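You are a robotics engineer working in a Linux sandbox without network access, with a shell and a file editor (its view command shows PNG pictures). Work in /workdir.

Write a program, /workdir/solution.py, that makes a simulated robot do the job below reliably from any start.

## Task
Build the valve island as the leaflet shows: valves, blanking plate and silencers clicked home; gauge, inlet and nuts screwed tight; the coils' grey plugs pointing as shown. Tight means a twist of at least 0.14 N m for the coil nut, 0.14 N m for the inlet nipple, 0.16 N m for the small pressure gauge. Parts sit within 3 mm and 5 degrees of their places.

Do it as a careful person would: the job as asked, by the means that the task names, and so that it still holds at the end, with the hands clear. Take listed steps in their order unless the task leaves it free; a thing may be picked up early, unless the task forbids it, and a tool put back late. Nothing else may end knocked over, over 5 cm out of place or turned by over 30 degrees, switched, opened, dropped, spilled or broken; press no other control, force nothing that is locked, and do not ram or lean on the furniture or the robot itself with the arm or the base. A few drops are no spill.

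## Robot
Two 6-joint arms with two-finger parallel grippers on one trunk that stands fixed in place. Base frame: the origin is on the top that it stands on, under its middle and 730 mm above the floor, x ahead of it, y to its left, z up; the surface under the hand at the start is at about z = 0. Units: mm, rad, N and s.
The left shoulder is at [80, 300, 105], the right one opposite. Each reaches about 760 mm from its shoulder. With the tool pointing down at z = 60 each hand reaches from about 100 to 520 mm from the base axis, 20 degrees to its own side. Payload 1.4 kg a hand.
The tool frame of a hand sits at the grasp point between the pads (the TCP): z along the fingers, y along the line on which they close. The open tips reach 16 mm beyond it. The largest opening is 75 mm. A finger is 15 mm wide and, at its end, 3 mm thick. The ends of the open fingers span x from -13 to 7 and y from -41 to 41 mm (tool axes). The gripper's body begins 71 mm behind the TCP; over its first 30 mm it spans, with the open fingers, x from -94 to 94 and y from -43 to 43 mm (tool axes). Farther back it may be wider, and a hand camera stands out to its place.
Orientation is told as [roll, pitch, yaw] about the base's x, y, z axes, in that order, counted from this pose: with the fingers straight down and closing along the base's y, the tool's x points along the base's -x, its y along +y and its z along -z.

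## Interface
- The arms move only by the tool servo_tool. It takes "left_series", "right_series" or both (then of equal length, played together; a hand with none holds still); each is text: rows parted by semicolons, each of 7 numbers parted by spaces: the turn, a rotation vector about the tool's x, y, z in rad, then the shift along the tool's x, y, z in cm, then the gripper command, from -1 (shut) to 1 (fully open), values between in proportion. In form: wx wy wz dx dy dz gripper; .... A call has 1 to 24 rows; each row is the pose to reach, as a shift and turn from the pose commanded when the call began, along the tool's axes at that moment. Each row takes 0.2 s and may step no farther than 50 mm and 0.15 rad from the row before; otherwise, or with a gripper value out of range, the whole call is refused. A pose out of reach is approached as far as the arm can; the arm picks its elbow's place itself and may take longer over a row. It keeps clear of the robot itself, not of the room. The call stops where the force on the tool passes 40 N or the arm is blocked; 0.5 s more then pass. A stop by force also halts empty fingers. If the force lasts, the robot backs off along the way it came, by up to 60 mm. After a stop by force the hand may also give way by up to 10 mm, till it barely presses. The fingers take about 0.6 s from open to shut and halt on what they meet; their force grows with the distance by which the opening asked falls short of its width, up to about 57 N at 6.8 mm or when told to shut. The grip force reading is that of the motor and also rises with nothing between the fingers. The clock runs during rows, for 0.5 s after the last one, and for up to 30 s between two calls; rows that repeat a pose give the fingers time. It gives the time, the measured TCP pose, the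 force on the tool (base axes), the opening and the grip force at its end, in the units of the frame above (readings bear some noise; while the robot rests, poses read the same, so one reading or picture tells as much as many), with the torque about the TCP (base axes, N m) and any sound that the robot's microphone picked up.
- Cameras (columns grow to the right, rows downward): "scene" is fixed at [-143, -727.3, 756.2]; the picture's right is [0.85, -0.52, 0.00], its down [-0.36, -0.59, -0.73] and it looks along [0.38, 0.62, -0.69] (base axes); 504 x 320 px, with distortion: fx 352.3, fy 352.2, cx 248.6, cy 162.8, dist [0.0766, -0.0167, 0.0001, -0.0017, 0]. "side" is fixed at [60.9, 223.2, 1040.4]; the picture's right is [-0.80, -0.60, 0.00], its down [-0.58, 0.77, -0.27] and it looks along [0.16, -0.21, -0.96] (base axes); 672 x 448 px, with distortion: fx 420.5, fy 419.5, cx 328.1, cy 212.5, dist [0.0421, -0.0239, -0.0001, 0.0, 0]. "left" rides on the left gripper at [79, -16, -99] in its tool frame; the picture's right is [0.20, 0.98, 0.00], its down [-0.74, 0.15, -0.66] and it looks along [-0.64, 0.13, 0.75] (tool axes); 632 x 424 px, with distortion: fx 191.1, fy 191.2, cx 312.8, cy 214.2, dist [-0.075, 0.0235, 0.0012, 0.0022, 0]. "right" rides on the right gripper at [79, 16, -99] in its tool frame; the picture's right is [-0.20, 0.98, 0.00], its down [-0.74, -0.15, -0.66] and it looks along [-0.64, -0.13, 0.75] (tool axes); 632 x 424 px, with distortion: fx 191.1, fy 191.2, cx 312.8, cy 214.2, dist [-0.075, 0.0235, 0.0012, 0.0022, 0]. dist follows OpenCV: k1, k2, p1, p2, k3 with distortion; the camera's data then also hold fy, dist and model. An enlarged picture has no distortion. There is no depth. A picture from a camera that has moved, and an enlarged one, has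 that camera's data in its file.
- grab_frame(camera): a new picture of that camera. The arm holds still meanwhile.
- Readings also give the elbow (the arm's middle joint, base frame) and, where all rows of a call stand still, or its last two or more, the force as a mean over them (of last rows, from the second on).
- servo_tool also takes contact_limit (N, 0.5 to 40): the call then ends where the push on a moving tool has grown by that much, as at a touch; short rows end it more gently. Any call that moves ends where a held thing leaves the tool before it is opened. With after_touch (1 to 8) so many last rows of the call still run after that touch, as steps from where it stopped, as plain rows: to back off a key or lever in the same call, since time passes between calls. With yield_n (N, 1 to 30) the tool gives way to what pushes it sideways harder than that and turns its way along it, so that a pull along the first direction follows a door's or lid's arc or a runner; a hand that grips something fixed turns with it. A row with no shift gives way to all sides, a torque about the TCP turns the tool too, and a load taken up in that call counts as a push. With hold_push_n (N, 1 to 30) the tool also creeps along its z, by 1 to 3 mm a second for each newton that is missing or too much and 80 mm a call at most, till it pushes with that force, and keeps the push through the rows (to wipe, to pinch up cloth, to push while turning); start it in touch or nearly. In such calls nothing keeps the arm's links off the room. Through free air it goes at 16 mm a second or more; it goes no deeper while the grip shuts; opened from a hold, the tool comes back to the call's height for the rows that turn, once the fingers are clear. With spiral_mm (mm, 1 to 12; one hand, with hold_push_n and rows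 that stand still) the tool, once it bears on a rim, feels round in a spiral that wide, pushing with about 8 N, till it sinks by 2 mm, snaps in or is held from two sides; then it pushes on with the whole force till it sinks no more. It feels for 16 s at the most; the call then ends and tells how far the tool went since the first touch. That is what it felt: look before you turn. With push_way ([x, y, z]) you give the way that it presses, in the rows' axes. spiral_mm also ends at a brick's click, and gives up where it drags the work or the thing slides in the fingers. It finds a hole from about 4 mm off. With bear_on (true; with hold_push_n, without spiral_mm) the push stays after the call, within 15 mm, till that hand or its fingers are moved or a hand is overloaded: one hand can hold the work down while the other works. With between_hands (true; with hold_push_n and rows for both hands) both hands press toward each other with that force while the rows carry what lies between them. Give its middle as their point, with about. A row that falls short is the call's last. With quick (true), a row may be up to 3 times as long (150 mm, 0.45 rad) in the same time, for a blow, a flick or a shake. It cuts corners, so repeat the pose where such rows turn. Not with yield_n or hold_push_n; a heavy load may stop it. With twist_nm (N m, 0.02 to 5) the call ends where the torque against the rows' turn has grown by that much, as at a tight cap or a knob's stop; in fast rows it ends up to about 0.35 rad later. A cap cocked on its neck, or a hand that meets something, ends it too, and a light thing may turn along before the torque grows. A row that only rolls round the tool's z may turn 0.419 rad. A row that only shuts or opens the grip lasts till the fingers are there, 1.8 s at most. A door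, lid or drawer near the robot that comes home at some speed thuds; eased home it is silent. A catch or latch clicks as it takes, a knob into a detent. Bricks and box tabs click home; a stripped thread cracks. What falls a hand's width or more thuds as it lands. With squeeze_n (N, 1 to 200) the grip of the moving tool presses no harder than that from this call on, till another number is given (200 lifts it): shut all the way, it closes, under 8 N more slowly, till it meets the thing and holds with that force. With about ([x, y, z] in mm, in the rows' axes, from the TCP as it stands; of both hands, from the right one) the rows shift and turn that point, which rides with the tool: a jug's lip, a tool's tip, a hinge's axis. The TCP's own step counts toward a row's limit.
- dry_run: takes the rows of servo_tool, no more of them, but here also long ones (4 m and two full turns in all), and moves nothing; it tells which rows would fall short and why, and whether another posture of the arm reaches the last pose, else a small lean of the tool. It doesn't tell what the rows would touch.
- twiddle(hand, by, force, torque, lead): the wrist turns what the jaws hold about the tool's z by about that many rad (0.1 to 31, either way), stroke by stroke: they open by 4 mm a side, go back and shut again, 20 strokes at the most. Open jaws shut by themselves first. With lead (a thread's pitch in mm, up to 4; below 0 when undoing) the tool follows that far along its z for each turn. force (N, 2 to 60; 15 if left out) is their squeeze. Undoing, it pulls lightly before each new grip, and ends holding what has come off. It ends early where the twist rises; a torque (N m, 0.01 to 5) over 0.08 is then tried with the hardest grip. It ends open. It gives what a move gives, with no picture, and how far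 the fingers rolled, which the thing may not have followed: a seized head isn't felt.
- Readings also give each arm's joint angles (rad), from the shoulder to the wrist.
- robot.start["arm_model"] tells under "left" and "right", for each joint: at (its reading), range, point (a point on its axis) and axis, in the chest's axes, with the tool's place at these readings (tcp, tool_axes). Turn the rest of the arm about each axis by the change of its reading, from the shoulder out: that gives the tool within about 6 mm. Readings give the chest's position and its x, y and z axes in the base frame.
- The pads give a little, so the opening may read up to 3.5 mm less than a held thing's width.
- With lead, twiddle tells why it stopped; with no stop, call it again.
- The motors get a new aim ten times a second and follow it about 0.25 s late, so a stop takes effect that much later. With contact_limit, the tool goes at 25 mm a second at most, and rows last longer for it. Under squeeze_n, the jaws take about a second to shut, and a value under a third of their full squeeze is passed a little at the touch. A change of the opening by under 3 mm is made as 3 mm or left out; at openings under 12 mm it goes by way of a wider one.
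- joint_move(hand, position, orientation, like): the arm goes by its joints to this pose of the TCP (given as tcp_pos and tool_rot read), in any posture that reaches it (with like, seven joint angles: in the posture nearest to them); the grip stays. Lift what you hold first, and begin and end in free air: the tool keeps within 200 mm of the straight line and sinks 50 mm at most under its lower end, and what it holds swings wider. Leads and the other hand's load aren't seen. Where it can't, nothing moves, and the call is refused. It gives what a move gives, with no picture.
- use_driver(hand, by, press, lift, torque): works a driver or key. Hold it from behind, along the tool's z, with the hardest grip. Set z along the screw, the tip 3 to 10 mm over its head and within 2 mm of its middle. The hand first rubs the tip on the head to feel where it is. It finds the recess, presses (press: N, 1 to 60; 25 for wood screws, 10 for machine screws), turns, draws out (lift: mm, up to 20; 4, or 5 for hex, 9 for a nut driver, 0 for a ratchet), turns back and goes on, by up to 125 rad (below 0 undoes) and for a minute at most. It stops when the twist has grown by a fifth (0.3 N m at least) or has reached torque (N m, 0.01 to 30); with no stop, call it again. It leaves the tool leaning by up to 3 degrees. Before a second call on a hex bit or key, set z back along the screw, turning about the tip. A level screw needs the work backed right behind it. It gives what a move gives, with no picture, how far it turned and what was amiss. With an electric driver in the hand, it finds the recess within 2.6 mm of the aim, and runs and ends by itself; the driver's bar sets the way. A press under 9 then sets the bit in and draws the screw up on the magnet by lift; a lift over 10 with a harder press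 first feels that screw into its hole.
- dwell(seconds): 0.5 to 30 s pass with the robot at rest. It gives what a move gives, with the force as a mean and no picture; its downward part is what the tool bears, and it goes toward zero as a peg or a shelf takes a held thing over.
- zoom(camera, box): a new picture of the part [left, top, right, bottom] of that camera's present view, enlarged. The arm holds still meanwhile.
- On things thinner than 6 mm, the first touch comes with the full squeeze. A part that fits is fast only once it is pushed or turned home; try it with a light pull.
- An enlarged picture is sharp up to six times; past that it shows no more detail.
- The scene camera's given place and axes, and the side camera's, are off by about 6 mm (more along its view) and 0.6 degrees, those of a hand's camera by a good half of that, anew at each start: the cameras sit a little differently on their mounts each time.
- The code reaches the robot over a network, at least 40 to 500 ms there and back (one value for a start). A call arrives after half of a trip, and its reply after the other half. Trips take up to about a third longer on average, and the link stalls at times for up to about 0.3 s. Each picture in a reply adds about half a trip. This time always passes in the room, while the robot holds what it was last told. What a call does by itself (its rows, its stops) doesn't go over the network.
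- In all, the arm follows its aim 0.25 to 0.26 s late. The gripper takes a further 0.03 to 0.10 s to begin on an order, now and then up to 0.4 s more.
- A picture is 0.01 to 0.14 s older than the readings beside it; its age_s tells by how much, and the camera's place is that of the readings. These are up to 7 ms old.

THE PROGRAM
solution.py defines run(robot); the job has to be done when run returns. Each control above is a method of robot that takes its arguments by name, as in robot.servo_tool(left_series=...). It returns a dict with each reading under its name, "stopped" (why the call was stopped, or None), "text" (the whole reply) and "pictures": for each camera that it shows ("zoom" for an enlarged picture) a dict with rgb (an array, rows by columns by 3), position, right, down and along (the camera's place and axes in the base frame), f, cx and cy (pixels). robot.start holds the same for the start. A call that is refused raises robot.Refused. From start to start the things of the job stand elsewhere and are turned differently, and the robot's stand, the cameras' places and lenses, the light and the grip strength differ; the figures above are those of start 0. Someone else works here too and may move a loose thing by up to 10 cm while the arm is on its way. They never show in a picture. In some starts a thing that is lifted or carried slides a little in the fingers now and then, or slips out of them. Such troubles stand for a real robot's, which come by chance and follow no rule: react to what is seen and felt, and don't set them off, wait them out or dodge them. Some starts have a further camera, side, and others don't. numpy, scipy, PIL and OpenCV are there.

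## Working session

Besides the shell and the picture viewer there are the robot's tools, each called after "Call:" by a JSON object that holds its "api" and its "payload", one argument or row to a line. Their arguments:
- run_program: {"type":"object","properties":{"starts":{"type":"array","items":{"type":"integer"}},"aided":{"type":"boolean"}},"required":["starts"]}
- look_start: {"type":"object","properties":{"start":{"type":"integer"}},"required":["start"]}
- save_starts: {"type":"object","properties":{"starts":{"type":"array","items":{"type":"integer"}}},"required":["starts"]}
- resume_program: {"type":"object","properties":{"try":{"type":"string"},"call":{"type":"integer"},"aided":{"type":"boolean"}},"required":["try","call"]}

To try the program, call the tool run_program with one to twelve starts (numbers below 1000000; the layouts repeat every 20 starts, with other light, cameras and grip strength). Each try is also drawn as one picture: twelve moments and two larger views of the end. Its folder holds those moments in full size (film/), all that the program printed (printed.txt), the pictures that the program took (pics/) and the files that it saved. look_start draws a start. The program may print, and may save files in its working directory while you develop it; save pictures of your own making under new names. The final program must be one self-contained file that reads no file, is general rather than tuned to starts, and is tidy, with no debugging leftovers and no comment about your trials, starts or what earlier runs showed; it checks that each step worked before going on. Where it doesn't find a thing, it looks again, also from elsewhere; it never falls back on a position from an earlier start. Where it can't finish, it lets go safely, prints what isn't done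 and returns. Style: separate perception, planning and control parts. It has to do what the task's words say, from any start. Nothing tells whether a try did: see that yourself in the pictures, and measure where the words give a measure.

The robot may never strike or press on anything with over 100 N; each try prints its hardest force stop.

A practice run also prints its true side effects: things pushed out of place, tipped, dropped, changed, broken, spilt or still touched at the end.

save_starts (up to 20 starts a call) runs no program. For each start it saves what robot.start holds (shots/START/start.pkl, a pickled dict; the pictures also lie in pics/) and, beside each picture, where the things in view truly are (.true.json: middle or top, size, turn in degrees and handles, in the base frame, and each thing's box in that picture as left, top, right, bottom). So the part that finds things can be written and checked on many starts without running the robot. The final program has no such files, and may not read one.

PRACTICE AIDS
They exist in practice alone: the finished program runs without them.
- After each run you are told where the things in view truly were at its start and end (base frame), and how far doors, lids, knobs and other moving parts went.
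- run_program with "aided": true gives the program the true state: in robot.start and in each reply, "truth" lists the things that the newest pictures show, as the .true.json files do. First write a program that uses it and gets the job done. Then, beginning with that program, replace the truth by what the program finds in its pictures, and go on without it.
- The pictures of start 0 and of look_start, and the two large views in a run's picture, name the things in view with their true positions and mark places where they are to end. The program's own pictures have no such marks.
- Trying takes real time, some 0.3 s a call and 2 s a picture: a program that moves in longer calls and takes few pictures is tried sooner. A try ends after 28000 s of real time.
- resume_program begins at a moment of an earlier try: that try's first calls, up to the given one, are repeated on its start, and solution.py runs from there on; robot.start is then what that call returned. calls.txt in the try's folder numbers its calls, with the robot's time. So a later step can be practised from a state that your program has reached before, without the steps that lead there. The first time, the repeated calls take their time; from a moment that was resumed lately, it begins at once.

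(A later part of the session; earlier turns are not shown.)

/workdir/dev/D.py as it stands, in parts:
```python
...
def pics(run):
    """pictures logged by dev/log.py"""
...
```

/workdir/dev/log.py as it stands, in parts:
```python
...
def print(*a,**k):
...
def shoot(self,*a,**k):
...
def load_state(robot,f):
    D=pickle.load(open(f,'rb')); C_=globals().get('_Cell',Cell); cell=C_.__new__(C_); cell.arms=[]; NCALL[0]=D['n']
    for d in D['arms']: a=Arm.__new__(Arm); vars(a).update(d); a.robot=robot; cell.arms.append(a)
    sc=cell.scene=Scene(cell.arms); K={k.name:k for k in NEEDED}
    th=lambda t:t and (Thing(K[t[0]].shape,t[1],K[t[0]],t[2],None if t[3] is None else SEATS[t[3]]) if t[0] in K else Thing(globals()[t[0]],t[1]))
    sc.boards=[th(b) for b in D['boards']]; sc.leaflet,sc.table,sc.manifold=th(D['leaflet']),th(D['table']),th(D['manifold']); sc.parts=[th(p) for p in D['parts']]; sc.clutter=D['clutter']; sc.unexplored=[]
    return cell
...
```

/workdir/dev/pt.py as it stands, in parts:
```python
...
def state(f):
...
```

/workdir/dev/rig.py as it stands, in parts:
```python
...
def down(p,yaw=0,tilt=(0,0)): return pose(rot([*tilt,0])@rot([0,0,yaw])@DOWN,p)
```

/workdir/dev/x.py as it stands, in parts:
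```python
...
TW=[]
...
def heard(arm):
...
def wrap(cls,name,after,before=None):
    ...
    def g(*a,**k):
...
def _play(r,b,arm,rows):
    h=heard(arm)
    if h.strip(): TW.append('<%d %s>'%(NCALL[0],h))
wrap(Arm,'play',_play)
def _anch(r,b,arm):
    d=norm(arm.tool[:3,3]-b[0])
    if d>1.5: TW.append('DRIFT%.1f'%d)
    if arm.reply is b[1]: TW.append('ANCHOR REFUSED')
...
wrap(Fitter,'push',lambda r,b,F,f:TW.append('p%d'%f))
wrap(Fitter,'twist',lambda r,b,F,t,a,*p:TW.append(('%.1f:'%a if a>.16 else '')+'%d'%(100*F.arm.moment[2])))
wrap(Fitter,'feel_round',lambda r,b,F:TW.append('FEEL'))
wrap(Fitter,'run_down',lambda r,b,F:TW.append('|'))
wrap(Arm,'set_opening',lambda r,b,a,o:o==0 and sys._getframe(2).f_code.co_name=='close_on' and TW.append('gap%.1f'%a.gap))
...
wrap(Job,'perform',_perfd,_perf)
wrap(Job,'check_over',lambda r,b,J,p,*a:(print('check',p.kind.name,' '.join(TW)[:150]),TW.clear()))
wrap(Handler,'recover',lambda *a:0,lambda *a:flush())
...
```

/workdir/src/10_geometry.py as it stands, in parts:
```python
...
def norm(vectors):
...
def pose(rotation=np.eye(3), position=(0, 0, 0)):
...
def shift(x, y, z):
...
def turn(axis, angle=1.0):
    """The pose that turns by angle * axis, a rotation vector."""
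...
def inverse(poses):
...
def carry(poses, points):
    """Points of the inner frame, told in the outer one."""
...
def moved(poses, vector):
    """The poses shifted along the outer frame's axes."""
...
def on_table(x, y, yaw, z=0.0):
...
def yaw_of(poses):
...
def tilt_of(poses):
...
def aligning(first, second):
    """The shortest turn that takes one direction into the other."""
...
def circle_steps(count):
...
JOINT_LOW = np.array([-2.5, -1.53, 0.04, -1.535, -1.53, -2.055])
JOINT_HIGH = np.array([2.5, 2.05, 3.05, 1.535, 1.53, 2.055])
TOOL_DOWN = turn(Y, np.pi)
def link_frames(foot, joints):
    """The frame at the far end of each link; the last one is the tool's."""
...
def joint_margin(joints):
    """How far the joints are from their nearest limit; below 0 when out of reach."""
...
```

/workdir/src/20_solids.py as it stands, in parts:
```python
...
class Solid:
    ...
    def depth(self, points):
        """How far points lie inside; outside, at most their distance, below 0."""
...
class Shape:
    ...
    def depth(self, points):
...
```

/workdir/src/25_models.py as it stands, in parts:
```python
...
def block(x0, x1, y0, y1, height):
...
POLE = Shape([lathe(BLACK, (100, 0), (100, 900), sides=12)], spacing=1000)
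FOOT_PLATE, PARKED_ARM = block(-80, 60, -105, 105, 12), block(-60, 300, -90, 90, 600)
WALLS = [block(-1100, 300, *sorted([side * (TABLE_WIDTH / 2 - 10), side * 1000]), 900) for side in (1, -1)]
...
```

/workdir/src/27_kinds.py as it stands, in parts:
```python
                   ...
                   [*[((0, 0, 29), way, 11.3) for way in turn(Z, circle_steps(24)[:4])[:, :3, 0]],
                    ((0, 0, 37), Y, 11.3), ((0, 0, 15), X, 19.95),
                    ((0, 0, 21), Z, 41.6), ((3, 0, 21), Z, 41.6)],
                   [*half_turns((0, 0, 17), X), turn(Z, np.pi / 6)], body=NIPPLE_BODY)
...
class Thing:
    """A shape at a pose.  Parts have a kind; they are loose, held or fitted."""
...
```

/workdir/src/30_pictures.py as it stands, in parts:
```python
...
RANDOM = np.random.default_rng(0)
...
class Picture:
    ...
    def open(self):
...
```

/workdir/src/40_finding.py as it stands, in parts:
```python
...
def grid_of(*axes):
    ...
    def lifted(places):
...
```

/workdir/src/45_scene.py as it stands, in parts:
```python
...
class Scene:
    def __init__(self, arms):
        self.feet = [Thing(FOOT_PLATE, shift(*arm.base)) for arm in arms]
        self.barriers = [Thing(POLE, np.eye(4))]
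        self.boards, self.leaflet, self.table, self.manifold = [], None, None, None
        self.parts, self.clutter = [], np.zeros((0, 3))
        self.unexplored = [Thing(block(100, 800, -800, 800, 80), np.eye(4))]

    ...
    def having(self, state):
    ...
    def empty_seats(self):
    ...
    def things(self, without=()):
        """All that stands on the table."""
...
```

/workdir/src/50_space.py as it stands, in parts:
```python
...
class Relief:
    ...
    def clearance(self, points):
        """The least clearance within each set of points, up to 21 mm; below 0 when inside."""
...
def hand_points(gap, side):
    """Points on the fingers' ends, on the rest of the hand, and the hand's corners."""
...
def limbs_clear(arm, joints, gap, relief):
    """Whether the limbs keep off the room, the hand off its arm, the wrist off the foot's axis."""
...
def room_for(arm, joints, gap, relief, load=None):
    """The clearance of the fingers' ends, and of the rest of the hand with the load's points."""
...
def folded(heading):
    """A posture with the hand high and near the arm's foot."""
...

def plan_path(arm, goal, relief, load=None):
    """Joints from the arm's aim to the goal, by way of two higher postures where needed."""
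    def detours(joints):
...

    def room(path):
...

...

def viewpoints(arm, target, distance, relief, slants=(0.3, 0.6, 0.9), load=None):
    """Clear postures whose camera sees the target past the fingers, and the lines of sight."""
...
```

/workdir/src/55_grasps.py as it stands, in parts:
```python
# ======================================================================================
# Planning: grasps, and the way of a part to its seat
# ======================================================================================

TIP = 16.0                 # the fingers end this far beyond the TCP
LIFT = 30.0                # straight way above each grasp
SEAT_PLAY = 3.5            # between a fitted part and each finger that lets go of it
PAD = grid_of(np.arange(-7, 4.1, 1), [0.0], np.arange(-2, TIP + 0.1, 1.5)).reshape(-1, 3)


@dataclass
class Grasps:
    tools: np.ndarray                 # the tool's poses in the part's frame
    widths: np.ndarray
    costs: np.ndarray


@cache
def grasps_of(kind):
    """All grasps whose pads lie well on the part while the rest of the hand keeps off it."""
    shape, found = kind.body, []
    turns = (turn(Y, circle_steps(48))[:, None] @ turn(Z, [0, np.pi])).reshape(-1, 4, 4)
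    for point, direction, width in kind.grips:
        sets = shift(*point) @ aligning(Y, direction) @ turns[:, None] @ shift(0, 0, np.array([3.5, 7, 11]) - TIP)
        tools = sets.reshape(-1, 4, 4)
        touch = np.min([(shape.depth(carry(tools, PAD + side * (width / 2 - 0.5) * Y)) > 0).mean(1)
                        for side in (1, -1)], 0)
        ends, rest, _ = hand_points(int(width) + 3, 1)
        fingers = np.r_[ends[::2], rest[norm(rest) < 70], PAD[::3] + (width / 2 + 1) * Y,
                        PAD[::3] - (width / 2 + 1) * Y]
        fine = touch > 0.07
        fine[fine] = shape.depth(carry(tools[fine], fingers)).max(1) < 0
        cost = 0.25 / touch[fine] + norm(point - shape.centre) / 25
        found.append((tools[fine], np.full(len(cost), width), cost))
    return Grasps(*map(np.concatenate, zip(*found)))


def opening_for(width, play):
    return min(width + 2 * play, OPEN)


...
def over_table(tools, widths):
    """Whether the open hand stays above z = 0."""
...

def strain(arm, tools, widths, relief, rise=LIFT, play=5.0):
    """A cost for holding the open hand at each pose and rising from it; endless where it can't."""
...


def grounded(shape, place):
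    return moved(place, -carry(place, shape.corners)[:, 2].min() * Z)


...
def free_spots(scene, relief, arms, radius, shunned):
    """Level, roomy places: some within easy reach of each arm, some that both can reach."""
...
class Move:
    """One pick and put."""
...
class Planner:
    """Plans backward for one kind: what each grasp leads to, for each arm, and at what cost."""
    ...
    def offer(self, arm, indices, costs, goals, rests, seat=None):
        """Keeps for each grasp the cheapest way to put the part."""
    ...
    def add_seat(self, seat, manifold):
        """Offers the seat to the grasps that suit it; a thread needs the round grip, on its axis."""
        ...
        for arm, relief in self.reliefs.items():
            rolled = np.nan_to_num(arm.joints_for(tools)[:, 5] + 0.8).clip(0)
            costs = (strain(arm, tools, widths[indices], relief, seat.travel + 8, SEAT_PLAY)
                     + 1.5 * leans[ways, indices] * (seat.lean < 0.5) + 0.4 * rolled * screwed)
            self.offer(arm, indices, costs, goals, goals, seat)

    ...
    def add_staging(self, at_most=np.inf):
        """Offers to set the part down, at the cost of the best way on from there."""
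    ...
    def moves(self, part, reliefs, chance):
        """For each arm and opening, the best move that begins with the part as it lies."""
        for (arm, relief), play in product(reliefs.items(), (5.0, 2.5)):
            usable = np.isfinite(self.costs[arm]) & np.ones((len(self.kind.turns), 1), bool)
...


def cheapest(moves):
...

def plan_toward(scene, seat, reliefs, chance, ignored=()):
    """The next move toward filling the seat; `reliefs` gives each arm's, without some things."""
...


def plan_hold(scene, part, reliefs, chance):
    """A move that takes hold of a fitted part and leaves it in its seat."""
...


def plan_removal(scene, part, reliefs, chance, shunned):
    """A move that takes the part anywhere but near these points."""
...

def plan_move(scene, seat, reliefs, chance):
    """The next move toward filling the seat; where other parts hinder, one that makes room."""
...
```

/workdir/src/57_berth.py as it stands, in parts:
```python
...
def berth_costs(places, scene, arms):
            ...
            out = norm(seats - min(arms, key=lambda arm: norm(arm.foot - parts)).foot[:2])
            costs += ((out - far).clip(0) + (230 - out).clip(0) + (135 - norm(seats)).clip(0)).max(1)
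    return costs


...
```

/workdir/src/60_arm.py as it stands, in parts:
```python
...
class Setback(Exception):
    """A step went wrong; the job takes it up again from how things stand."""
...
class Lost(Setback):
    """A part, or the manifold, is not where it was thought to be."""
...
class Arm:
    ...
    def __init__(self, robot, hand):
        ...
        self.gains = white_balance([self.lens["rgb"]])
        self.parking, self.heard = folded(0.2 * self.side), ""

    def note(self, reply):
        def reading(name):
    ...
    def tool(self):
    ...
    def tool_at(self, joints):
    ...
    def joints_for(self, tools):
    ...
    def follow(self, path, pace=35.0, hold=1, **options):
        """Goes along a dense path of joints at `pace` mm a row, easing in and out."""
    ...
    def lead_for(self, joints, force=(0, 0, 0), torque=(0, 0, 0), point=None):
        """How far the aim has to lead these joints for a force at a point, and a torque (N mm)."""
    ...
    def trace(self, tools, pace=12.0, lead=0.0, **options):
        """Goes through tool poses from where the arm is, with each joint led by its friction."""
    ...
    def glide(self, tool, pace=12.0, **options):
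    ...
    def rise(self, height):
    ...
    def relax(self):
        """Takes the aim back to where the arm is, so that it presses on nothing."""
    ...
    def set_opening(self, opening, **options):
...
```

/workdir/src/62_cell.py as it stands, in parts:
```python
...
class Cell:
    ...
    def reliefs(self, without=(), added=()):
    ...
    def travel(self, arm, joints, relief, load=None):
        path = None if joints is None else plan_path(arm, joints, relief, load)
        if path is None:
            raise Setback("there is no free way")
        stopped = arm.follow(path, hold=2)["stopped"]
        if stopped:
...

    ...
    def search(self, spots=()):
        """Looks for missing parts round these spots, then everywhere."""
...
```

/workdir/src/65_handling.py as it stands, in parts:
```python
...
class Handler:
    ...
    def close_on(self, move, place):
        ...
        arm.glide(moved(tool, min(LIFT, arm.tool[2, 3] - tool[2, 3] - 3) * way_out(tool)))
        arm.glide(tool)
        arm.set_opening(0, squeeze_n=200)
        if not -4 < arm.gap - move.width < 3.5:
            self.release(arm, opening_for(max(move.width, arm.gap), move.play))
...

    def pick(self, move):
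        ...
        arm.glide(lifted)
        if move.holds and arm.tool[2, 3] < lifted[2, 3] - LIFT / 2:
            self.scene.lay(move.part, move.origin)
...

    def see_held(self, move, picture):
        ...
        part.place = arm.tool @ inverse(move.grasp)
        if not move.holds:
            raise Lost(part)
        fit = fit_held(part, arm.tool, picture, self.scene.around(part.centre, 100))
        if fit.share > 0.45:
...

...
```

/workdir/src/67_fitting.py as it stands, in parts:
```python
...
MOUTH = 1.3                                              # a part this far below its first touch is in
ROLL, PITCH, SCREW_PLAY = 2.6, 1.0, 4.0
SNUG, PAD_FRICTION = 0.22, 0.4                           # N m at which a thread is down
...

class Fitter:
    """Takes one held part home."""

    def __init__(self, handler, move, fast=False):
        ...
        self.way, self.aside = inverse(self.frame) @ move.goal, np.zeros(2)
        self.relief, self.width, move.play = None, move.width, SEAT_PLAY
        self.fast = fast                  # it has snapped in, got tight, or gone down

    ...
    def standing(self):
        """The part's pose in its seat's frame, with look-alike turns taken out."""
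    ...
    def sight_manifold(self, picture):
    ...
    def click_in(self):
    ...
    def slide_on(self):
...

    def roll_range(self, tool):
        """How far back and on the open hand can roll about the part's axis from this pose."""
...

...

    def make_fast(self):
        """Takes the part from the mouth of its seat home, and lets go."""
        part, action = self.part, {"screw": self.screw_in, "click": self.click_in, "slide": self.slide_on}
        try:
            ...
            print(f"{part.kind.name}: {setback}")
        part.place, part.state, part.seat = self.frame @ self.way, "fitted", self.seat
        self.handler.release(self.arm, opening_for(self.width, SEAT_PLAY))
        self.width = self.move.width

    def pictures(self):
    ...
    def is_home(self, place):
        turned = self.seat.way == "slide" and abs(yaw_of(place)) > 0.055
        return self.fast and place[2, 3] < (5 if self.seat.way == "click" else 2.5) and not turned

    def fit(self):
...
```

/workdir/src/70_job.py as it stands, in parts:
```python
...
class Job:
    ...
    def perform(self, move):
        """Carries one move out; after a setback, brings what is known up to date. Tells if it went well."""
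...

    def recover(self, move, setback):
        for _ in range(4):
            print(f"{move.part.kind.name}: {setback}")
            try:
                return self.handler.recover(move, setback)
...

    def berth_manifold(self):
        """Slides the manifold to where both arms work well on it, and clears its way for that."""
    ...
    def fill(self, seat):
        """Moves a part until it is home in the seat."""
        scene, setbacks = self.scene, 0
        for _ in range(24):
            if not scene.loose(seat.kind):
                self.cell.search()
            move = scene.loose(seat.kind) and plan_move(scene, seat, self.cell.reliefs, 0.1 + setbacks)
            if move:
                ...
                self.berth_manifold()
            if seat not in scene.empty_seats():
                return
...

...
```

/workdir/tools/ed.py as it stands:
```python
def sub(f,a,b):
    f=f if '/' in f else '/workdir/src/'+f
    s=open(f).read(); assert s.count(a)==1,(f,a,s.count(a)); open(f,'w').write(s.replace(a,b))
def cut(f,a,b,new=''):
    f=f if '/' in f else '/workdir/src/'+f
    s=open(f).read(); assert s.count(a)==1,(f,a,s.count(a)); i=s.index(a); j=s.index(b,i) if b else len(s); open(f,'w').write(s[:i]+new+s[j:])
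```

View /tmp/v.png

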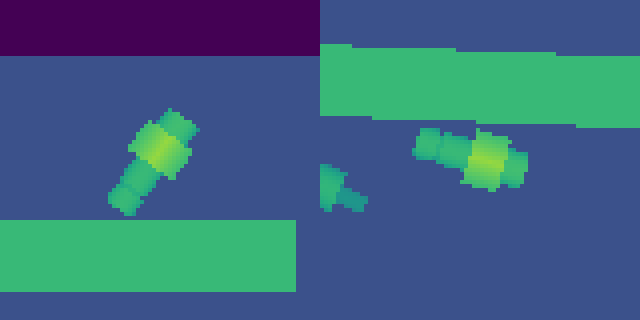

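```bash
cd /workdir && sed -n '/^\[151 /,+1p' runs/034_start77/log.txt | cut -c1-420; PYTHONPATH=tools python - <<'E'
from ed import *
# foot guard
sub('25_models.py','FOOT_PLATE, PARKED_ARM = block(-80, 60, -105, 105, 12), block(-60, 300, -90, 90, 600)','''FOOT_PLATE = block(-80, 60, -105, 105, 12)
FOOT_GUARD = block(-100, 80, -145, 145, 65)            # the robot keeps its hands out of this
PARKED_ARM = block(-60, 300, -90, 90, 600)''')
sub('45_scene.py','self.barriers = [Thing(POLE, np.eye(4))]','self.barriers = [Thing(POLE, np.eye(4)), *[Thing(FOOT_GUARD, foot.place) for foot in self.feet]]')
# troubles
sub('60_arm.py','''        self.parking, self.heard = folded(0.2 * self.side), ""
''','''        self.parking, self.heard = folded(0.2 * self.side), ""
        self.mishaps = []                 # postures in which the present step has gone wrong
''')
cut('55_grasps.py','def strain(arm','def grounded','''def strain(arm, tools, widths, relief, rise=LIFT, play=5.0, leeway=1.2):
    """A cost for holding the open hand at each pose and rising from it; endless where it can't."""
    if len(tools) > 10000:
        return np.concatenate([strain(arm, *half, relief, rise, play, leeway)
                               for half in zip(np.array_split(tools, 2), np.array_split(widths, 2))])
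    costs = np.full(len(tools), np.inf)
    near = np.flatnonzero(over_table(tools, widths) & (norm(tools[:, :3, 3] - arm.foot) < 700))
    joints = arm.joints_for(tools[near])
    margin = np.minimum(joint_margin(joints), joint_margin(arm.joints_for(moved(tools[near], rise * Z))))
    for width in np.unique(widths):
        these = np.flatnonzero((widths[near] == width) & (margin > 0.03))
        for chunk in np.array_split(these, 1 + len(these) // 500):
            ends, rest = room_for(arm, joints[chunk], opening_for(width, play), relief)
            fine = (ends >= leeway) & (rest >= 2 * leeway)
            costs[near[chunk[fine]]] = (3 / ends[fine].clip(0.5) + 6 / rest[fine].clip(1)
                                        + 0.12 / margin[chunk[fine]])
    for mishap in arm.mishaps:
        costs[near] += 4 * np.exp(-np.nan_to_num(norm(joints - mishap) / 0.3) ** 2)
    return costs + 3 * np.abs(tools[:, 2, 1])


''')
sub('70_job.py','''    def recover(self, move, setback):
        for _ in range(4):
''','''    def recover(self, move, setback):
        move.arm.mishaps.append(move.arm.joints)
        for _ in range(4):
''')
sub('70_job.py','''        scene, setbacks = self.scene, 0
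''','''        scene, setbacks = self.scene, 0
        for arm in self.cell.arms:
            arm.mishaps = []
''')
# pick checks
sub('65_handling.py','''        arm.glide(tool)
        arm.set_opening(0, squeeze_n=200)
        if not -4''','''        stopped = arm.glide(tool)["stopped"]
        if stopped:
            arm.rise(LIFT)
            raise Setback(f"the {arm.hand} arm was stopped: {stopped}")
        arm.set_opening(0, squeeze_n=200)
        if not -4''')
sub('65_handling.py','''        if move.holds and arm.tool[2, 3] < lifted[2, 3] - LIFT / 2:''','''        if not move.holds:
            raise Lost(move.part)
        if arm.tool[2, 3] < lifted[2, 3] - LIFT / 2:''')
sub('67_fitting.py','''        turned = self.seat.way == "slide" and abs(yaw_of(place)) > 0.055
        return self.fast and place[2, 3] < (5 if self.seat.way == "click" else 2.5) and not turned
''','''        if self.seat.way == "slide":
            return place[2, 3] < 2.5 and abs(yaw_of(place)) < 0.055
        return self.fast and place[2, 3] < (5 if self.seat.way == "click" else 2.5)
''')
# low carry
cut('50_space.py','def plan_path(arm','def viewpoints','''def way_lengths(path):
    return np.r_[0, np.cumsum(np.abs(np.diff(path, axis=0)) @ [400, 400, 400, 240, 170, 100])]


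class Route:
    """Plans the joints from an arm's aim to a goal."""

    def __init__(self, arm, goal, relief, load=None):
        self.arm, self.goal, self.relief, self.load = arm, goal, relief, load
        self.at_start, self.at_goal = self.room(np.array([arm.aim, goal]))

    def room(self, joints):
        return np.minimum(*room_for(self.arm, joints, self.arm.gap, self.relief, self.load))

    def room_needed(self, path):
        """20 mm, but less near the ends."""
        gone = way_lengths(path)
        return np.minimum(self.at_start + gone / 10, self.at_goal + (gone[-1] - gone) / 10).clip(None, 21) - 1

    @staticmethod
    def detours(joints):
        raised, fold = np.array([0, -0.55, -0.15, 0, 0, 0]), (folded(joints[0]) - joints) * [1, 1, 1, 1, 1, 0]
        return joints + np.array([0 * raised, raised / 4, raised / 2, fold / 2, raised, fold])

    def by_way_of(self, vias):
        corners = [self.arm.aim, *np.clip(vias, JOINT_LOW + 0.03, JOINT_HIGH - 0.03), self.goal]
        path = np.concatenate([np.linspace(a, b, 2 + int(np.abs(b - a).max() / 0.04))
                               for a, b in zip(corners, corners[1:])])
        lack = (self.room_needed(path) - self.room(path)).clip(0)
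        return lack.max() + lack.mean(), vias, path

    def lowered(self, path):
        """The path, as low as there is room for, so that a load that slips doesn't fall far."""
        tools, gone = self.arm.tool_at(path), way_lengths(path)
        depths, going = np.zeros(len(path)), np.arange(1, len(path) - 1)
        while len(going):
            joints = self.arm.joints_for(moved(tools[going], -(depths[going, None] + 8) * Z))
            fine = joint_margin(joints) > 0.03
            fine[fine] = self.room(joints[fine]) >= 20
            going = going[fine]
            depths[going] += 8
        depths = (depths + 1.5 * np.abs(gone[:, None] - gone)).min(1)
        joints = self.arm.joints_for(moved(tools, -depths[:, None] * Z))
        return np.where(depths[:, None] > 0, joints, path)

    def plan(self):
        """The path, by way of two higher postures where needed; None if there is none."""
        pairs, best = sorted(np.ndindex(6, 6), key=sum), (np.inf, None, None)
        for count in range(300):
            if count < len(pairs):
                vias = np.array([self.detours(self.arm.aim)[pairs[count][0]],
                                 self.detours(self.goal)[pairs[count][1]]])
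            else:
                vias = best[1] + RANDOM.normal(size=(2, 6)) * RANDOM.random((2, 1)) * [0.3, 0.2, 0.3, 0.3, 0.3, 1]
            best = min(best, self.by_way_of(vias), key=lambda way: way[0])
            if best[0] <= count / 30:
                return best[2] if self.load is None else self.lowered(best[2])
        return None


''')
sub('62_cell.py','plan_path(arm, joints, relief, load)','Route(arm, joints, relief, load).plan()')
sub('62_cell.py','stopped = arm.follow(path, hold=2)["stopped"]','stopped = arm.follow(path, 35.0 if load is None else 20.0, hold=2)["stopped"]')
# grips
sub('27_kinds.py','''                    ((0, 0, 37), Y, 11.3), ((0, 0, 15), X, 19.95),
''','''                    ((0, 0, 37), Y, 11.3), ((0, 0, 15), X, 19.95), ((0, 0, 15), Y, 22.4),
''')
cut('55_grasps.py','@cache\ndef grasps_of','def opening_for','''@cache
def grasps_of(kind, offsets=(0,)):
    """All grasps whose pads lie well on the part while the rest of the hand keeps off it.

    The grip's point lies at several depths between the pads, and at these offsets across them."""
    shape, found = kind.body, []
    turns = (turn(Y, circle_steps(48))[:, None] @ turn(Z, [0, np.pi])).reshape(-1, 4, 4)
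    seatings = pose(position=grid_of(offsets, [0], np.array([3.5, 7, 11]) - TIP).reshape(-1, 3))
    for point, direction, width in kind.grips:
        tools = (shift(*point) @ aligning(Y, direction) @ turns[:, None] @ seatings).reshape(-1, 4, 4)
        touch = np.min([(shape.depth(carry(tools, PAD + side * (width / 2 - 0.5) * Y)) > 0).mean(1)
                        for side in (1, -1)], 0)
        ends, rest, _ = hand_points(int(width) + 3, 1)
        fingers = np.r_[ends[::2], rest[norm(rest) < 70], PAD[::3] + (width / 2 + 1) * Y,
                        PAD[::3] - (width / 2 + 1) * Y]
        fine = touch > 0.07
        fine[fine] = shape.depth(carry(tools[fine], fingers)).max(1) < 0
        cost = 0.25 / touch[fine] + norm(point - shape.centre) / 25
        found.append((tools[fine], np.full(len(cost), width), cost))
    return Grasps(*map(np.concatenate, zip(*found)))


''')
sub('55_grasps.py','''    costs: np.ndarray


@cache''','''    costs: np.ndarray

    def turned(self, turns):
        """These grasps, in each of the turns."""
        return Grasps((turns[:, None] @ self.tools).reshape(-1, 4, 4),
                      np.tile(self.widths, len(turns)), np.tile(self.costs, len(turns)))


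@cache''')
cut('55_grasps.py','def plan_toward(scene','def plan_hold','''def can_take(part, reliefs):
    grasps = grasps_of(part.kind).turned(part.kind.turns)
    return any(np.isfinite(strain(arm, part.place @ grasps.tools, grasps.widths, relief, play=play)).any()
               for (arm, relief), play in product(reliefs.items(), PLAYS))


def plan_toward(scene, seat, reliefs, chance, ignored=()):
    """The next move toward filling the seat; `reliefs` gives each arm's, without some things."""
    loose = scene.loose(seat.kind)
    parts = {part: own for part in loose if can_take(part, own := reliefs([part, *ignored]))}
    if not parts:
        return None
    planner = Planner(scene, seat.kind, reliefs([*parts, *ignored] if len(parts) == 1 else ignored))
    planner.add_seat(seat, scene.manifold.place)
    for stages in range(4):
        move = cheapest(move for part, own in parts.items() for move in planner.moves(part, own, chance))
        if stages == 3 or move and move.cost < 9 + 7 * stages:
            return move
        planner.add_staging()


''')
sub('55_grasps.py','product(reliefs.items(), (5.0, 2.5))','product(reliefs.items(), PLAYS)')
sub('55_grasps.py','SEAT_PLAY = 3.5 ','PLAYS = (5.0, 2.5)         # between a loose part and each finger that comes to take it\nSEAT_PLAY = 3.5 ')
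cut('55_grasps.py','def plan_move(scene',None,'''def rescues(scene, part, reliefs, chance):
    """Moves that take a part by any grasp that just fits in, and lay it as it lies on a free spot."""
    shape, grasps = part.kind.body, grasps_of(part.kind, (-6, -3, 0, 3, 6)).turned(part.kind.turns)
    lying = grounded(shape, moved(part.place, -part.centre))
    for (arm, relief), play in product(reliefs([part]).items(), (4.0, 1.5)):
        costs = (grasps.costs + chance * RANDOM.random(len(grasps.costs)) + 6 / play
                 + strain(arm, part.place @ grasps.tools, grasps.widths, relief, play=play, leeway=-0.1))
        spots = free_spots(scene, relief, [arm], shape.radius + 10, [part.centre])
        goals = (on_table(spots[:, :1], spots[:, 1:2], circle_steps(12), spots[:, 2:]) @ lying).reshape(-1, 4, 4)
        for index in np.argsort(costs)[:10]:
            grasp, width = grasps.tools[index], grasps.widths[index]
            totals = (costs[index] + norm(goals[:, :3, 3] - part.centre) / 100
                      + strain(arm, goals @ grasp, np.full(len(goals), width), relief))
            if np.isfinite(totals).any():
                goal = goals[totals.argmin()]
                yield Move(arm, part, grasp, width, play, goal, goal, None, totals.min(), part.place)


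def plan_room(scene, seat, reliefs, chance):
    """A move that takes a hindering part away from the seat, or from a part that could fill it."""
    points = np.array([carry(scene.manifold.place, seat.at), *[part.centre for part in scene.loose(seat.kind)]])
    others, ignored = [part for part in scene.having("loose") if part.kind is not seat.kind], []
    for part in sorted(others, key=lambda part: norm(points - part.centre).min())[:5]:
        removal = plan_removal(scene, part, reliefs, chance, [*points, part.centre])
        if removal:
            ignored.append(part)
            if plan_toward(scene, seat, reliefs, chance, ignored):
                return removal
    return None


def plan_rescue(scene, seat, reliefs, chance):
    return cheapest(move for part in scene.loose(seat.kind) for move in rescues(scene, part, reliefs, chance))
''')
cut('70_job.py','            move = scene.loose(seat.kind) and plan_move','            if seat not in','''            terms = scene, seat, self.cell.reliefs, 0.1 + setbacks
            move = plan_toward(*terms)
            if not move:
                setbacks += 2
                self.cell.search([part.centre for part in scene.loose(seat.kind)])
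                self.berth_manifold()
                move = plan_toward(*terms) or plan_room(*terms) or plan_rescue(*terms)
            setbacks += not (move and self.perform(move))
''')
E
cat > /tmp/t9.py <<'E'
import sys; sys.path[:0]=['dev']
from pt import *
np.set_printoptions(precision=1,suppress=True,linewidth=200)
for f in sys.argv[1:]:
    cell=state(f); sc=cell.scene; seat=sc.empty_seats()[0]
    for a in cell.arms: a.mishaps=[]
    for pl in (plan_toward,plan_room,plan_rescue):
        t=time.time(); m=pl(sc,seat,cell.reliefs,.1)
        print(f,pl.__name__,round(time.time()-t),m and (m.part.kind.name,m.arm.hand,round(m.cost),m.width,m.play,m.rest[:3,3],np.degrees([np.pi-tilt_of(m.part.place@m.grasp),np.pi-tilt_of(m.goal@m.grasp)])))
E
sed -i "s/vars(a).update(d); a.robot=robot/vars(a).update(d); a.mishaps=[]; a.robot=robot/" dev/log.py; python build.py dev/log.py dev/x.py;  python /tmp/t9.py runs/034_start77/b1610.st runs/034_start75/b382.st runs/034_start72/s0.st runs/034_start73/m238.st
```

```text
[151 t230] gauge r SEAT c2 w40 [0. 0.] [ 362. -329.   33.]
    refit 0.95 0.67 d1.1 gap38.5 (-2.8 -0.2 17.7) (0.8 -0.2 4.1) 1.2:5 1.6:6 1.6:5 1.7:2 1.7:7 1.2:4 1.3:5 1.3:5 1.3:7 1.2:3 1.2:7 1.2:4 1.2:4 1.1:8 | 5 seated 0.95 0.41 z0.6 yaw-0.0 seated 0.96 0.61 z0.5 yaw-0.2 gap38.5 1.2:6 0.2:6 1.6:5 1.6:6 | 4 6 7 5 9 9 5 5 5 6 5 10 6 14 17 20 31 31 60 seated 0.97 0.57 z0.3 yaw-0.1
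runs/034_start77/b1610.st plan_toward 1 None
runs/034_start77/b1610.st plan_room 0 None
runs/034_start77/b1610.st plan_rescue 2 ('coil nut', 'left', 5, np.float64(11.6), 4.0, array([364.4, 217.9,  19.2]), array([37.5, 37.5]))
runs/034_start75/b382.st plan_toward 9 ('inlet nipple', 'right', 16, np.float64(22.4), 5.0, array([ 335.3, -178.8,   19. ]), array([0., 0.]))
runs/034_start75/b382.st plan_room 10 ('silencer', 'right', 5, np.float64(14.85), 5.0, array([178.7, -86.6,   7.6]), array([0., 0.]))
runs/034_start75/b382.st plan_rescue 9 ('inlet nipple', 'right', 7, np.float64(22.4), 4.0, array([ 324.3, -230.4,   19. ]), array([0., 0.]))
runs/034_start72/s0.st plan_toward 0 None
runs/034_start72/s0.st plan_room 18 None
runs/034_start72/s0.st plan_rescue 1 ('inlet nipple', 'right', 8, np.float64(41.6), 4.0, array([ 362.2, -242.7,   19. ]), array([30., 30.]))
runs/034_start73/m238.st plan_toward 6 ('inlet nipple', 'right', 16, np.float64(41.6), 5.0, array([ 227.7, -520. ,   19. ]), array([7.5, 7.5]))
runs/034_start73/m238.st plan_room 12 ('blanking plate', 'right', 5, np.float64(57.4), 5.0, array([ 230. , -150. ,   -0.3]), array([0., 0.]))
runs/034_start73/m238.st plan_rescue 1 ('inlet nipple', 'right', 6, np.float64(41.6), 4.0, array([ 275.3, -428.8,   19. ]), array([7.5, 7.5]))
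```

```bash
cd /workdir && grep -n "^\[" runs/034_start77/log.txt | head -3; python - <<'E'
import sys; sys.path[:0]=['dev']
from pt import *
np.set_printoptions(precision=2,suppress=True,linewidth=200)
L=pics('034_start77')
print([(p['n'],p['by'][:3],round(p['joints'][5],2),round(p['gap'],1)) for p in L if 150<p['n']<720][::2])
E
```

```text
3:[151 t230] gauge r SEAT c2 w40 [0. 0.] [ 362. -329.   33.]
5:[765 t598] inlet nipple r stage [ 428. -180.   10.] c16 w42 [0. 0.] [ 365. -256.   19.]
7:[785 t618] inlet nipple r stage [150. -90.  -0.] c10 w11 [45. 45.] [ 410. -180.   10.]
[(151, 'vie', np.float64(1.47), 74.9), (162, 'sig', np.float64(-0.77), 38.5), (172, 'reg', np.float64(-1.26), 39.5), (182, 'reg', np.float64(-1.25), 39.3), (192, 'reg', np.float64(-1.25), 39.0), (203, 'reg', np.float64(-1.27), 39.3), (213, 'reg', np.float64(-1.27), 39.3), (224, 'reg', np.float64(-1.09), 39.3), (234, 'reg', np.float64(-1.28), 39.0), (244, 'reg', np.float64(-1.28), 39.3), (255, 'reg', np.float64(-1.01), 39.3), (265, 'reg', np.float64(-1.29), 39.0), (275, 'reg', np.float64(-1.29), 39.0), (285, 'reg', np.float64(-1.29), 39.0), (295, 'reg', np.float64(-1.29), 39.0), (305, 'reg', np.float64(-1.29), 39.0), (315, 'reg', np.float64(-1.29), 39.0), (325, 'reg', np.float64(-1.28), 39.0), (335, 'reg', np.float64(-1.29), 39.0), (345, 'reg', np.float64(-1.29), 39.0), (355, 'reg', np.float64(-1.29), 39.0), (365, 'reg', np.float64(-1.29), 39.0), (375, 'reg', np.float64(-1.28), 39.0), (385, 'reg', np.float64(-1.28), 39.0), (395, 'reg', np.float64(-1.28), 39.0), (407, 'reg', np.float64(-0.93), 39.0), (419, 'reg', np.float64(-0.94), 39.0), (431, 'reg', np.float64(-0.86), 39.0), (443, 'reg', np.float64(-0.88), 39.0), (455, 'reg', np.float64(-1.08), 39.3), (465, 'reg', np.float64(-1.26), 39.0), (475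, 'reg', np.float64(-1.26), 39.0), (485, 'reg', np.float64(-1.26), 39.0), (495, 'reg', np.float64(-1.26), 38.7), (505, 'reg', np.float64(-1.26), 38.5), (516, 'reg', np.float64(-1.26), 38.7), (525, 'pic', np.float64(-1.26), 46.8), (539, 'reg', np.float64(-0.97), 39.3), (549, 'reg', np.float64(-0.97), 39.5), (559, 'reg', np.float64(-0.97), 39.3), (569, 'reg', np.float64(-0.97), 39.3), (579, 'reg', np.float64(-1.07), 39.3), (589, 'reg', np.float64(-1.07), 39.3), (599, 'reg', np.float64(-1.06), 39.3), (609, 'reg', np.float64(-1.26), 39.3), (619, 'reg', np.float64(-1.26), 39.3), (629, 'reg', np.float64(-1.25), 39.3), (639, 'reg', np.float64(-1.26), 39.3), (649, 'reg', np.float64(-1.26), 39.3), (659, 'reg', np.float64(-1.25), 39.3), (669, 'reg', np.float64(-1.25), 39.3), (679, 'reg', np.float64(-1.25), 39.3), (689, 'reg', np.float64(-1.25), 39.3), (700, 'reg', np.float64(-1.26), 39.3), (710, 'reg', np.float64(-1.26), 39.3)]
```

```bash
cd /workdir && python - <<'E'
import sys; sys.path[:0]=['dev']
from pt import *
np.set_printoptions(precision=1,suppress=True,linewidth=200)
L=pics('034_start77'); q=[p for p in L if p['n']==335][0]['joints']
cell=state('runs/034_start77/s0.st'); sc=cell.scene; arm=cell.arms[1]; g=sc.having('fitted')[0]; R=cell.relief(arm,[g]); print(g.centre)
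rolls=np.arange(-.8,3.4,.15); J=arm.joints_for(arm.tool_at(q)@turn(Z,rolls)); print(J[:,5]); print(joint_margin(J)*10)
e,r,c=hand_points(48,-1); T=arm.tool_at(J); print(R.clearance(carry(T,e))); print(R.clearance(carry(T,r))); print(limbs_clear(arm,J,48,R)*1)
fr=link_frames(arm.foot,J); kn=fr[3][:,:3,3]; print(norm(kn[:,:2])); print(norm((kn-60*fr[3][:,:3,0])[:,:2])); print(norm(carry(T,r)[...,:2]).min(1))
E
```

```text
[123.4  54.5  48.8]
[-2.1 -1.9 -1.8 -1.6 -1.5 -1.3 -1.2 -1.  -0.9 -0.8 -0.6 -0.5 -0.4 -0.2 -0.1  0.   0.2  0.3  0.4  0.6  0.7  0.9  1.   1.1  1.3  1.4  1.6  1.7  1.9]
[-0.3  1.2  2.8  4.1  4.   3.9  3.8  3.7  3.6  3.5  3.4  3.3  3.3  3.2  3.2  3.2  3.3  3.3  3.4  3.5  3.5  3.6  3.8  3.9  4.   4.1  4.2  3.2  1.6]
[12.  12.  17.4 17.4 17.5 17.6 17.6 17.6 17.5 17.4 17.4 17.3 17.3 12.  12.  12.  12.  12.  12.  12.  12.  12.  12.  12.  12.  16.5 17.5 17.6 17.5]
[-787.8 -787.9 -787.8 -787.6 -787.3    1.5   12.    21.    21.    21.    21.    21.    21.    21.    21.    21.     7.5    0.  -733.3 -738.4 -739.9 -733.1    4.5   12.    21.    21.    21.    21.
   21. ]
[1 1 1 1 1 1 0 0 1 1 1 1 1 1 1 1 1 1 1 1 1 1 1 1 1 1 1 1 1]
[ 95.5  96.7  99.2 102.9 107.7 113.2 119.3 125.7 132.3 138.9 145.4 151.6 157.5 162.9 167.8 172.1 175.8 178.8 181.1 182.7 183.5 183.6 183.  181.6 179.4 176.6 173.1 168.9 164.2]
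[135.  138.3 142.7 148.  153.9 160.4 167.2 174.1 180.9 187.6 194.1 200.1 205.7 210.8 215.3 219.1 222.2 224.5 226.1 226.9 226.9 226.  224.3 221.9 218.6 214.5 209.7 204.3 198.2]
[ 45.7  41.8  36.   33.4  40.   52.3  65.7  76.5  84.6  89.7  91.6  91.5  92.9  95.3  82.7  71.1  61.3  50.7  42.3  40.3  40.6  45.5  52.5  63.5  76.4  88.   99.5 100.9  96.5]
```

```bash
cd /workdir && PYTHONPATH=tools python - <<'E'
from ed import *
cut('67_fitting.py','    def roll_range(self','    def make_fast','''    def make_fast_placeholder''')
sub('67_fitting.py','    def make_fast_placeholder','')
sub('67_fitting.py','''action = self.part, {"screw": self.screw_in, "click"''','''action = self.part, {"screw": lambda: Screwer(self).screw_in(), "click"''')
sub('67_fitting.py','self.relief, self.width, move.play = None, move.width, SEAT_PLAY','move.play = SEAT_PLAY')
sub('67_fitting.py','''opening_for(self.width, SEAT_PLAY))
        self.width = self.move.width
''','''opening_for(width, SEAT_PLAY))
''')
cut('67_fitting.py','''        part, action = self.part''','''        part.place, part.state''','''        part, width = self.part, self.move.width
        try:
            if self.move.holds and self.seat.way == "screw":
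                width = max(width, self.seat.wrench[1])
                self.fast |= Screwer(self).screw_in()
            elif self.move.holds:
                self.fast |= self.click_in() if self.seat.way == "click" else self.slide_on()
        except Setback as setback:
            print(f"{part.kind.name}: {setback}")
''')
cut('67_fitting.py','ROLL, PITCH, SCREW_PLAY','class Fitter','''

''')
open('src/68_screwing.py','w').write('''# ======================================================================================
# Control: screwing a part in with the fingers
# ======================================================================================

ROLL, PITCH, SCREW_PLAY = 2.6, 1.0, 4.0
SNUG, PAD_FRICTION = 0.22, 0.4                           # N m at which a thread is down
TIGHTER = 2.4                                            # covers the joints' friction in the reading


class Screwer:
    """Turns the part that a fitter holds in the mouth of its seat."""

    def __init__(self, fitter):
        self.fitter, self.arm, self.move, self.seat = fitter, fitter.arm, fitter.move, fitter.seat
        self.heading = yaw_of(fitter.way @ self.move.grasp @ TOOL_DOWN)
        self.back, self.on = self.roll_range()

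    def tool_for(self, height, roll):
        """The upright tool on the seat's axis, rolled on from how it brought the part."""
        return self.fitter.frame @ on_table(0, 0, self.heading - roll, height) @ TOOL_DOWN

    def roll_range(self):
        """How far back and on the open hand can roll."""
        (height, width), rolls = self.seat.wrench, np.arange(-ROLL, ROLL + 0.01, 0.1)
        joints, middle = self.arm.joints_for(self.tool_for(height, rolls)), len(rolls) // 2
        fine = joint_margin(joints) > 0.04
        ends, rest = room_for(self.arm, joints[fine], opening_for(width, SCREW_PLAY),
                              self.fitter.cell.relief(self.arm, [self.move.part]))
        fine[fine] = (ends > 1) & (rest > 2.4)
        fine &= np.abs(joints[:, 5] - joints[middle, 5] - rolls) < 2
        return -0.1 * fine[:middle][::-1].cumprod().sum(), 0.1 * fine[middle + 1:].cumprod().sum()

    def grip(self, width, torque):
        """Shuts the fingers so that they slip at about this torque."""
        self.arm.set_opening(0, squeeze_n=float(1000 * torque / (PAD_FRICTION * width)))
        if not self.move.holds:
            raise Lost(self.move.part)

    def regrip(self, height, width, torque, stroke):
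        """Opens, rolls back and grips; returns the tool's pose, and the stroke that there is room for."""
        arm, share = self.arm, np.linspace(0, 1, 30)[1:]
        arm.relax()
        arm.set_opening(opening_for(width, SCREW_PLAY))
        now = yaw_of(inverse(self.tool_for(height, 0)) @ arm.tool)
        start = min(max(self.back, self.on - stroke), now)
        arm.trace(self.tool_for(height + 5 * np.sin(np.pi * share) ** 0.5, now + (start - now) * share), 20.0)
        self.grip(width, torque)
        with suppress(Lost):
            self.fitter.sight_manifold(arm.shoot(self.fitter.frame[:3, 3], 60))
        return self.tool_for(height, start), min(self.on - start, stroke)

    def twist(self, tool, angle, press=0.0):
        """Turns about the seat's axis; returns the tool's new pose."""
        arm, frame = self.arm, self.fitter.frame
        tools = frame @ turn(Z, -np.linspace(0, angle, 30)[1:]) @ inverse(frame) @ tool
        leads = [arm.lead_for(joints, -press * Z) for joints in arm.joints_for(tools)]
        arm.trace(tools, 20.0, np.array(leads), hold=2)
        return tools[-1]

    def run_down(self):
        """Long strokes with a grip that slips once the part is down."""
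        height, width, turned = self.fitter.standing[2, 3], self.move.width, 0.0
        lowest = max((self.fitter.way @ self.move.grasp)[2, 3], self.seat.wrench[0])
        tool, stroke = self.fitter.tool_for(height), self.on
        self.grip(width, SNUG)
        for _ in range(60):
            if stroke > 0.15:
                self.twist(tool, stroke, 2.0 * (turned < 2 * np.pi))
                turned += stroke
            left = height - PITCH * turned / (2 * np.pi)
            if self.arm.moment[2] > 0.6 * SNUG or left < -2:
                break
            tool, stroke = self.regrip(lowest + max(left, 0), width, SNUG, ROLL)

    def tighten(self):
        """Short turns with an ever firmer grip, till the twist is well over what counts as tight."""
        wanted, most = TIGHTER * self.seat.torque, 0.0
        for firmness in np.minimum(0.9 + 0.3 * np.arange(8), 2):
            tool, stroke = self.regrip(*self.seat.wrench, firmness * wanted, 1.2)
            for _ in range(round(stroke / 0.1)):
                tool = self.twist(tool, 0.1)
                most = max(most, self.arm.moment[2])
                if most > wanted:
                    return True
        return most > 0.7 * wanted

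    def screw_in(self):
        """Tells whether the part got tight."""
        self.run_down()
        return self.tighten()
''')
cut('55_grasps.py','''            rolled = np.nan_to_num''','''            self.offer(arm, indices, costs, goals, goals, seat)''','''            costs, *further = (strain(arm, tools @ turn(Z, roll), widths[indices], relief, seat.travel + 8, SEAT_PLAY)
                               for roll in np.arange(0, 0.1 + 2 * screwed, 0.25))
            costs += 1.5 * leans[ways, indices] * (seat.lean < 0.5) + 0.5 * np.isinf(np.cumsum(further, 0)).sum(0)
''')
sub('57_berth.py','(135 - norm(seats))','(155 - norm(seats))')
sub('dev/x.py',"wrap(Fitter,'twist'","wrap(Screwer,'twist'")
sub('dev/x.py',"wrap(Fitter,'run_down'","wrap(Screwer,'run_down'")
sub('dev/x.py',"""wrap(Job,'check_over',lambda r,b,J,p,*a:(print('check',p.kind.name,' '.join(TW)[:150]),TW.clear()))""","""wrap(Job,'check_over',lambda r,b,J,p,*a:(print('check',p.kind.name,' '.join(TW)[:250]),TW.clear()))
wrap(Arm,'take_up',lambda *a:0,lambda a:TW.append('<<%d %s>>'%(NCALL[0],heard(a))))""")
sub('dev/x.py',"if d>1.5: TW","if d>4: TW")
sub('dev/x.py',"    h=heard(arm)\n    if h.strip()","    h=heard(arm)\n    if h.strip() and not r['stopped']")
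E
sed -n '/def make_fast/,/def pictures/p' src/67_fitting.py; head -12 src/67_fitting.py; python build.py dev/log.py dev/x.py; bash dev/both.sh dev/pt.py "72 73 74" "75 76 77"
```

```text
    def make_fast(self):
        """Takes the part from the mouth of its seat home, and lets go."""
        part, width = self.part, self.move.width
        try:
            if self.move.holds and self.seat.way == "screw":
                width = max(width, self.seat.wrench[1])
                self.fast |= Screwer(self).screw_in()
            elif self.move.holds:
                self.fast |= self.click_in() if self.seat.way == "click" else self.slide_on()
        except Setback as setback:
            print(f"{part.kind.name}: {setback}")
        part.place, part.state, part.seat = self.frame @ self.way, "fitted", self.seat
        self.handler.release(self.arm, opening_for(width, SEAT_PLAY))

    def pictures(self):
# ======================================================================================
# Control: fitting a held part to its seat
# ======================================================================================

RUN_UP = 18.0                                            # the stroke begins this far over the mouth
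RUN_IN = np.array([10, 10, 10, 12, 12, 12]) * 1e-3       # and this much farther back in each joint
MOUTH = 1.3                                              # a part this far below its first touch is in


class Fitter:
    """Takes one held part home."""

72 slider(230 25 148) gauR2 SEARCH nip-r8 nip-r11 nipL4 silR5 sil-r11 silL4 val-l11 valR2 val-l10 valR2 plaR3 val-l12 valL2 coiL3 coiL3 coi-l14 coi-r9 coiR3 nutR4 nutR4 nut-r12 nutR4 t97
73 slider(245 -50 -177) gauR2 nip-r20 nip-r11 nipR4 sil-r10 silR5 sil-r12 silL6 val-l9 valR2 val-l14 val-r8 valR3 plaR3 valL3 coiL3 coiL4 coiL4 nutR5 nutR4 nut-r13 nutR4 t54
74 slidel(230 25 149) gauR3 nip-r16 nipL4 silL6 sil-r10 silL4 val-l13 val-r8 valR2 val-l9 valR2 plaR3 valL2 coiL3 coiL3 coiL4 nutR4 nutR4 nutL5 t53
75 slider(260 -50 9) gau-r8 gauL2 nip-r15 nip-l10 nipR3 sil-r10 silL4 sil-r11 silR4 val-l13 val-l8 valL2 val-l7 valR2 plaR3 val-l9 valR2 coiL3 coiL3 coiL3 nutR3 nutR4 nut-r12 nutR4 t85
76 slidel(230 25 149) gauR2 nip-r16 nip-l11 nipL4 sil-r10 silL4 sil-r11 silL5 val-l14 val-r8 valR2 val-l9 valR2 plaR3 val-l13 val-l8 valL2 coiL3 coiL3 coiL3 nutR4 nutR4 nutR4 t69
77 slider(245 -50 13) gauR3 nip-r16 nip-l10 nipR3 silR4 sil-r12 silR4 val-l10 valL2 val-l9 valR2 plaR3 val-l9 valL3 coiL3 coiL3 coiL4 nutR4 nutR4 nut-r12 nutR4 t60
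```

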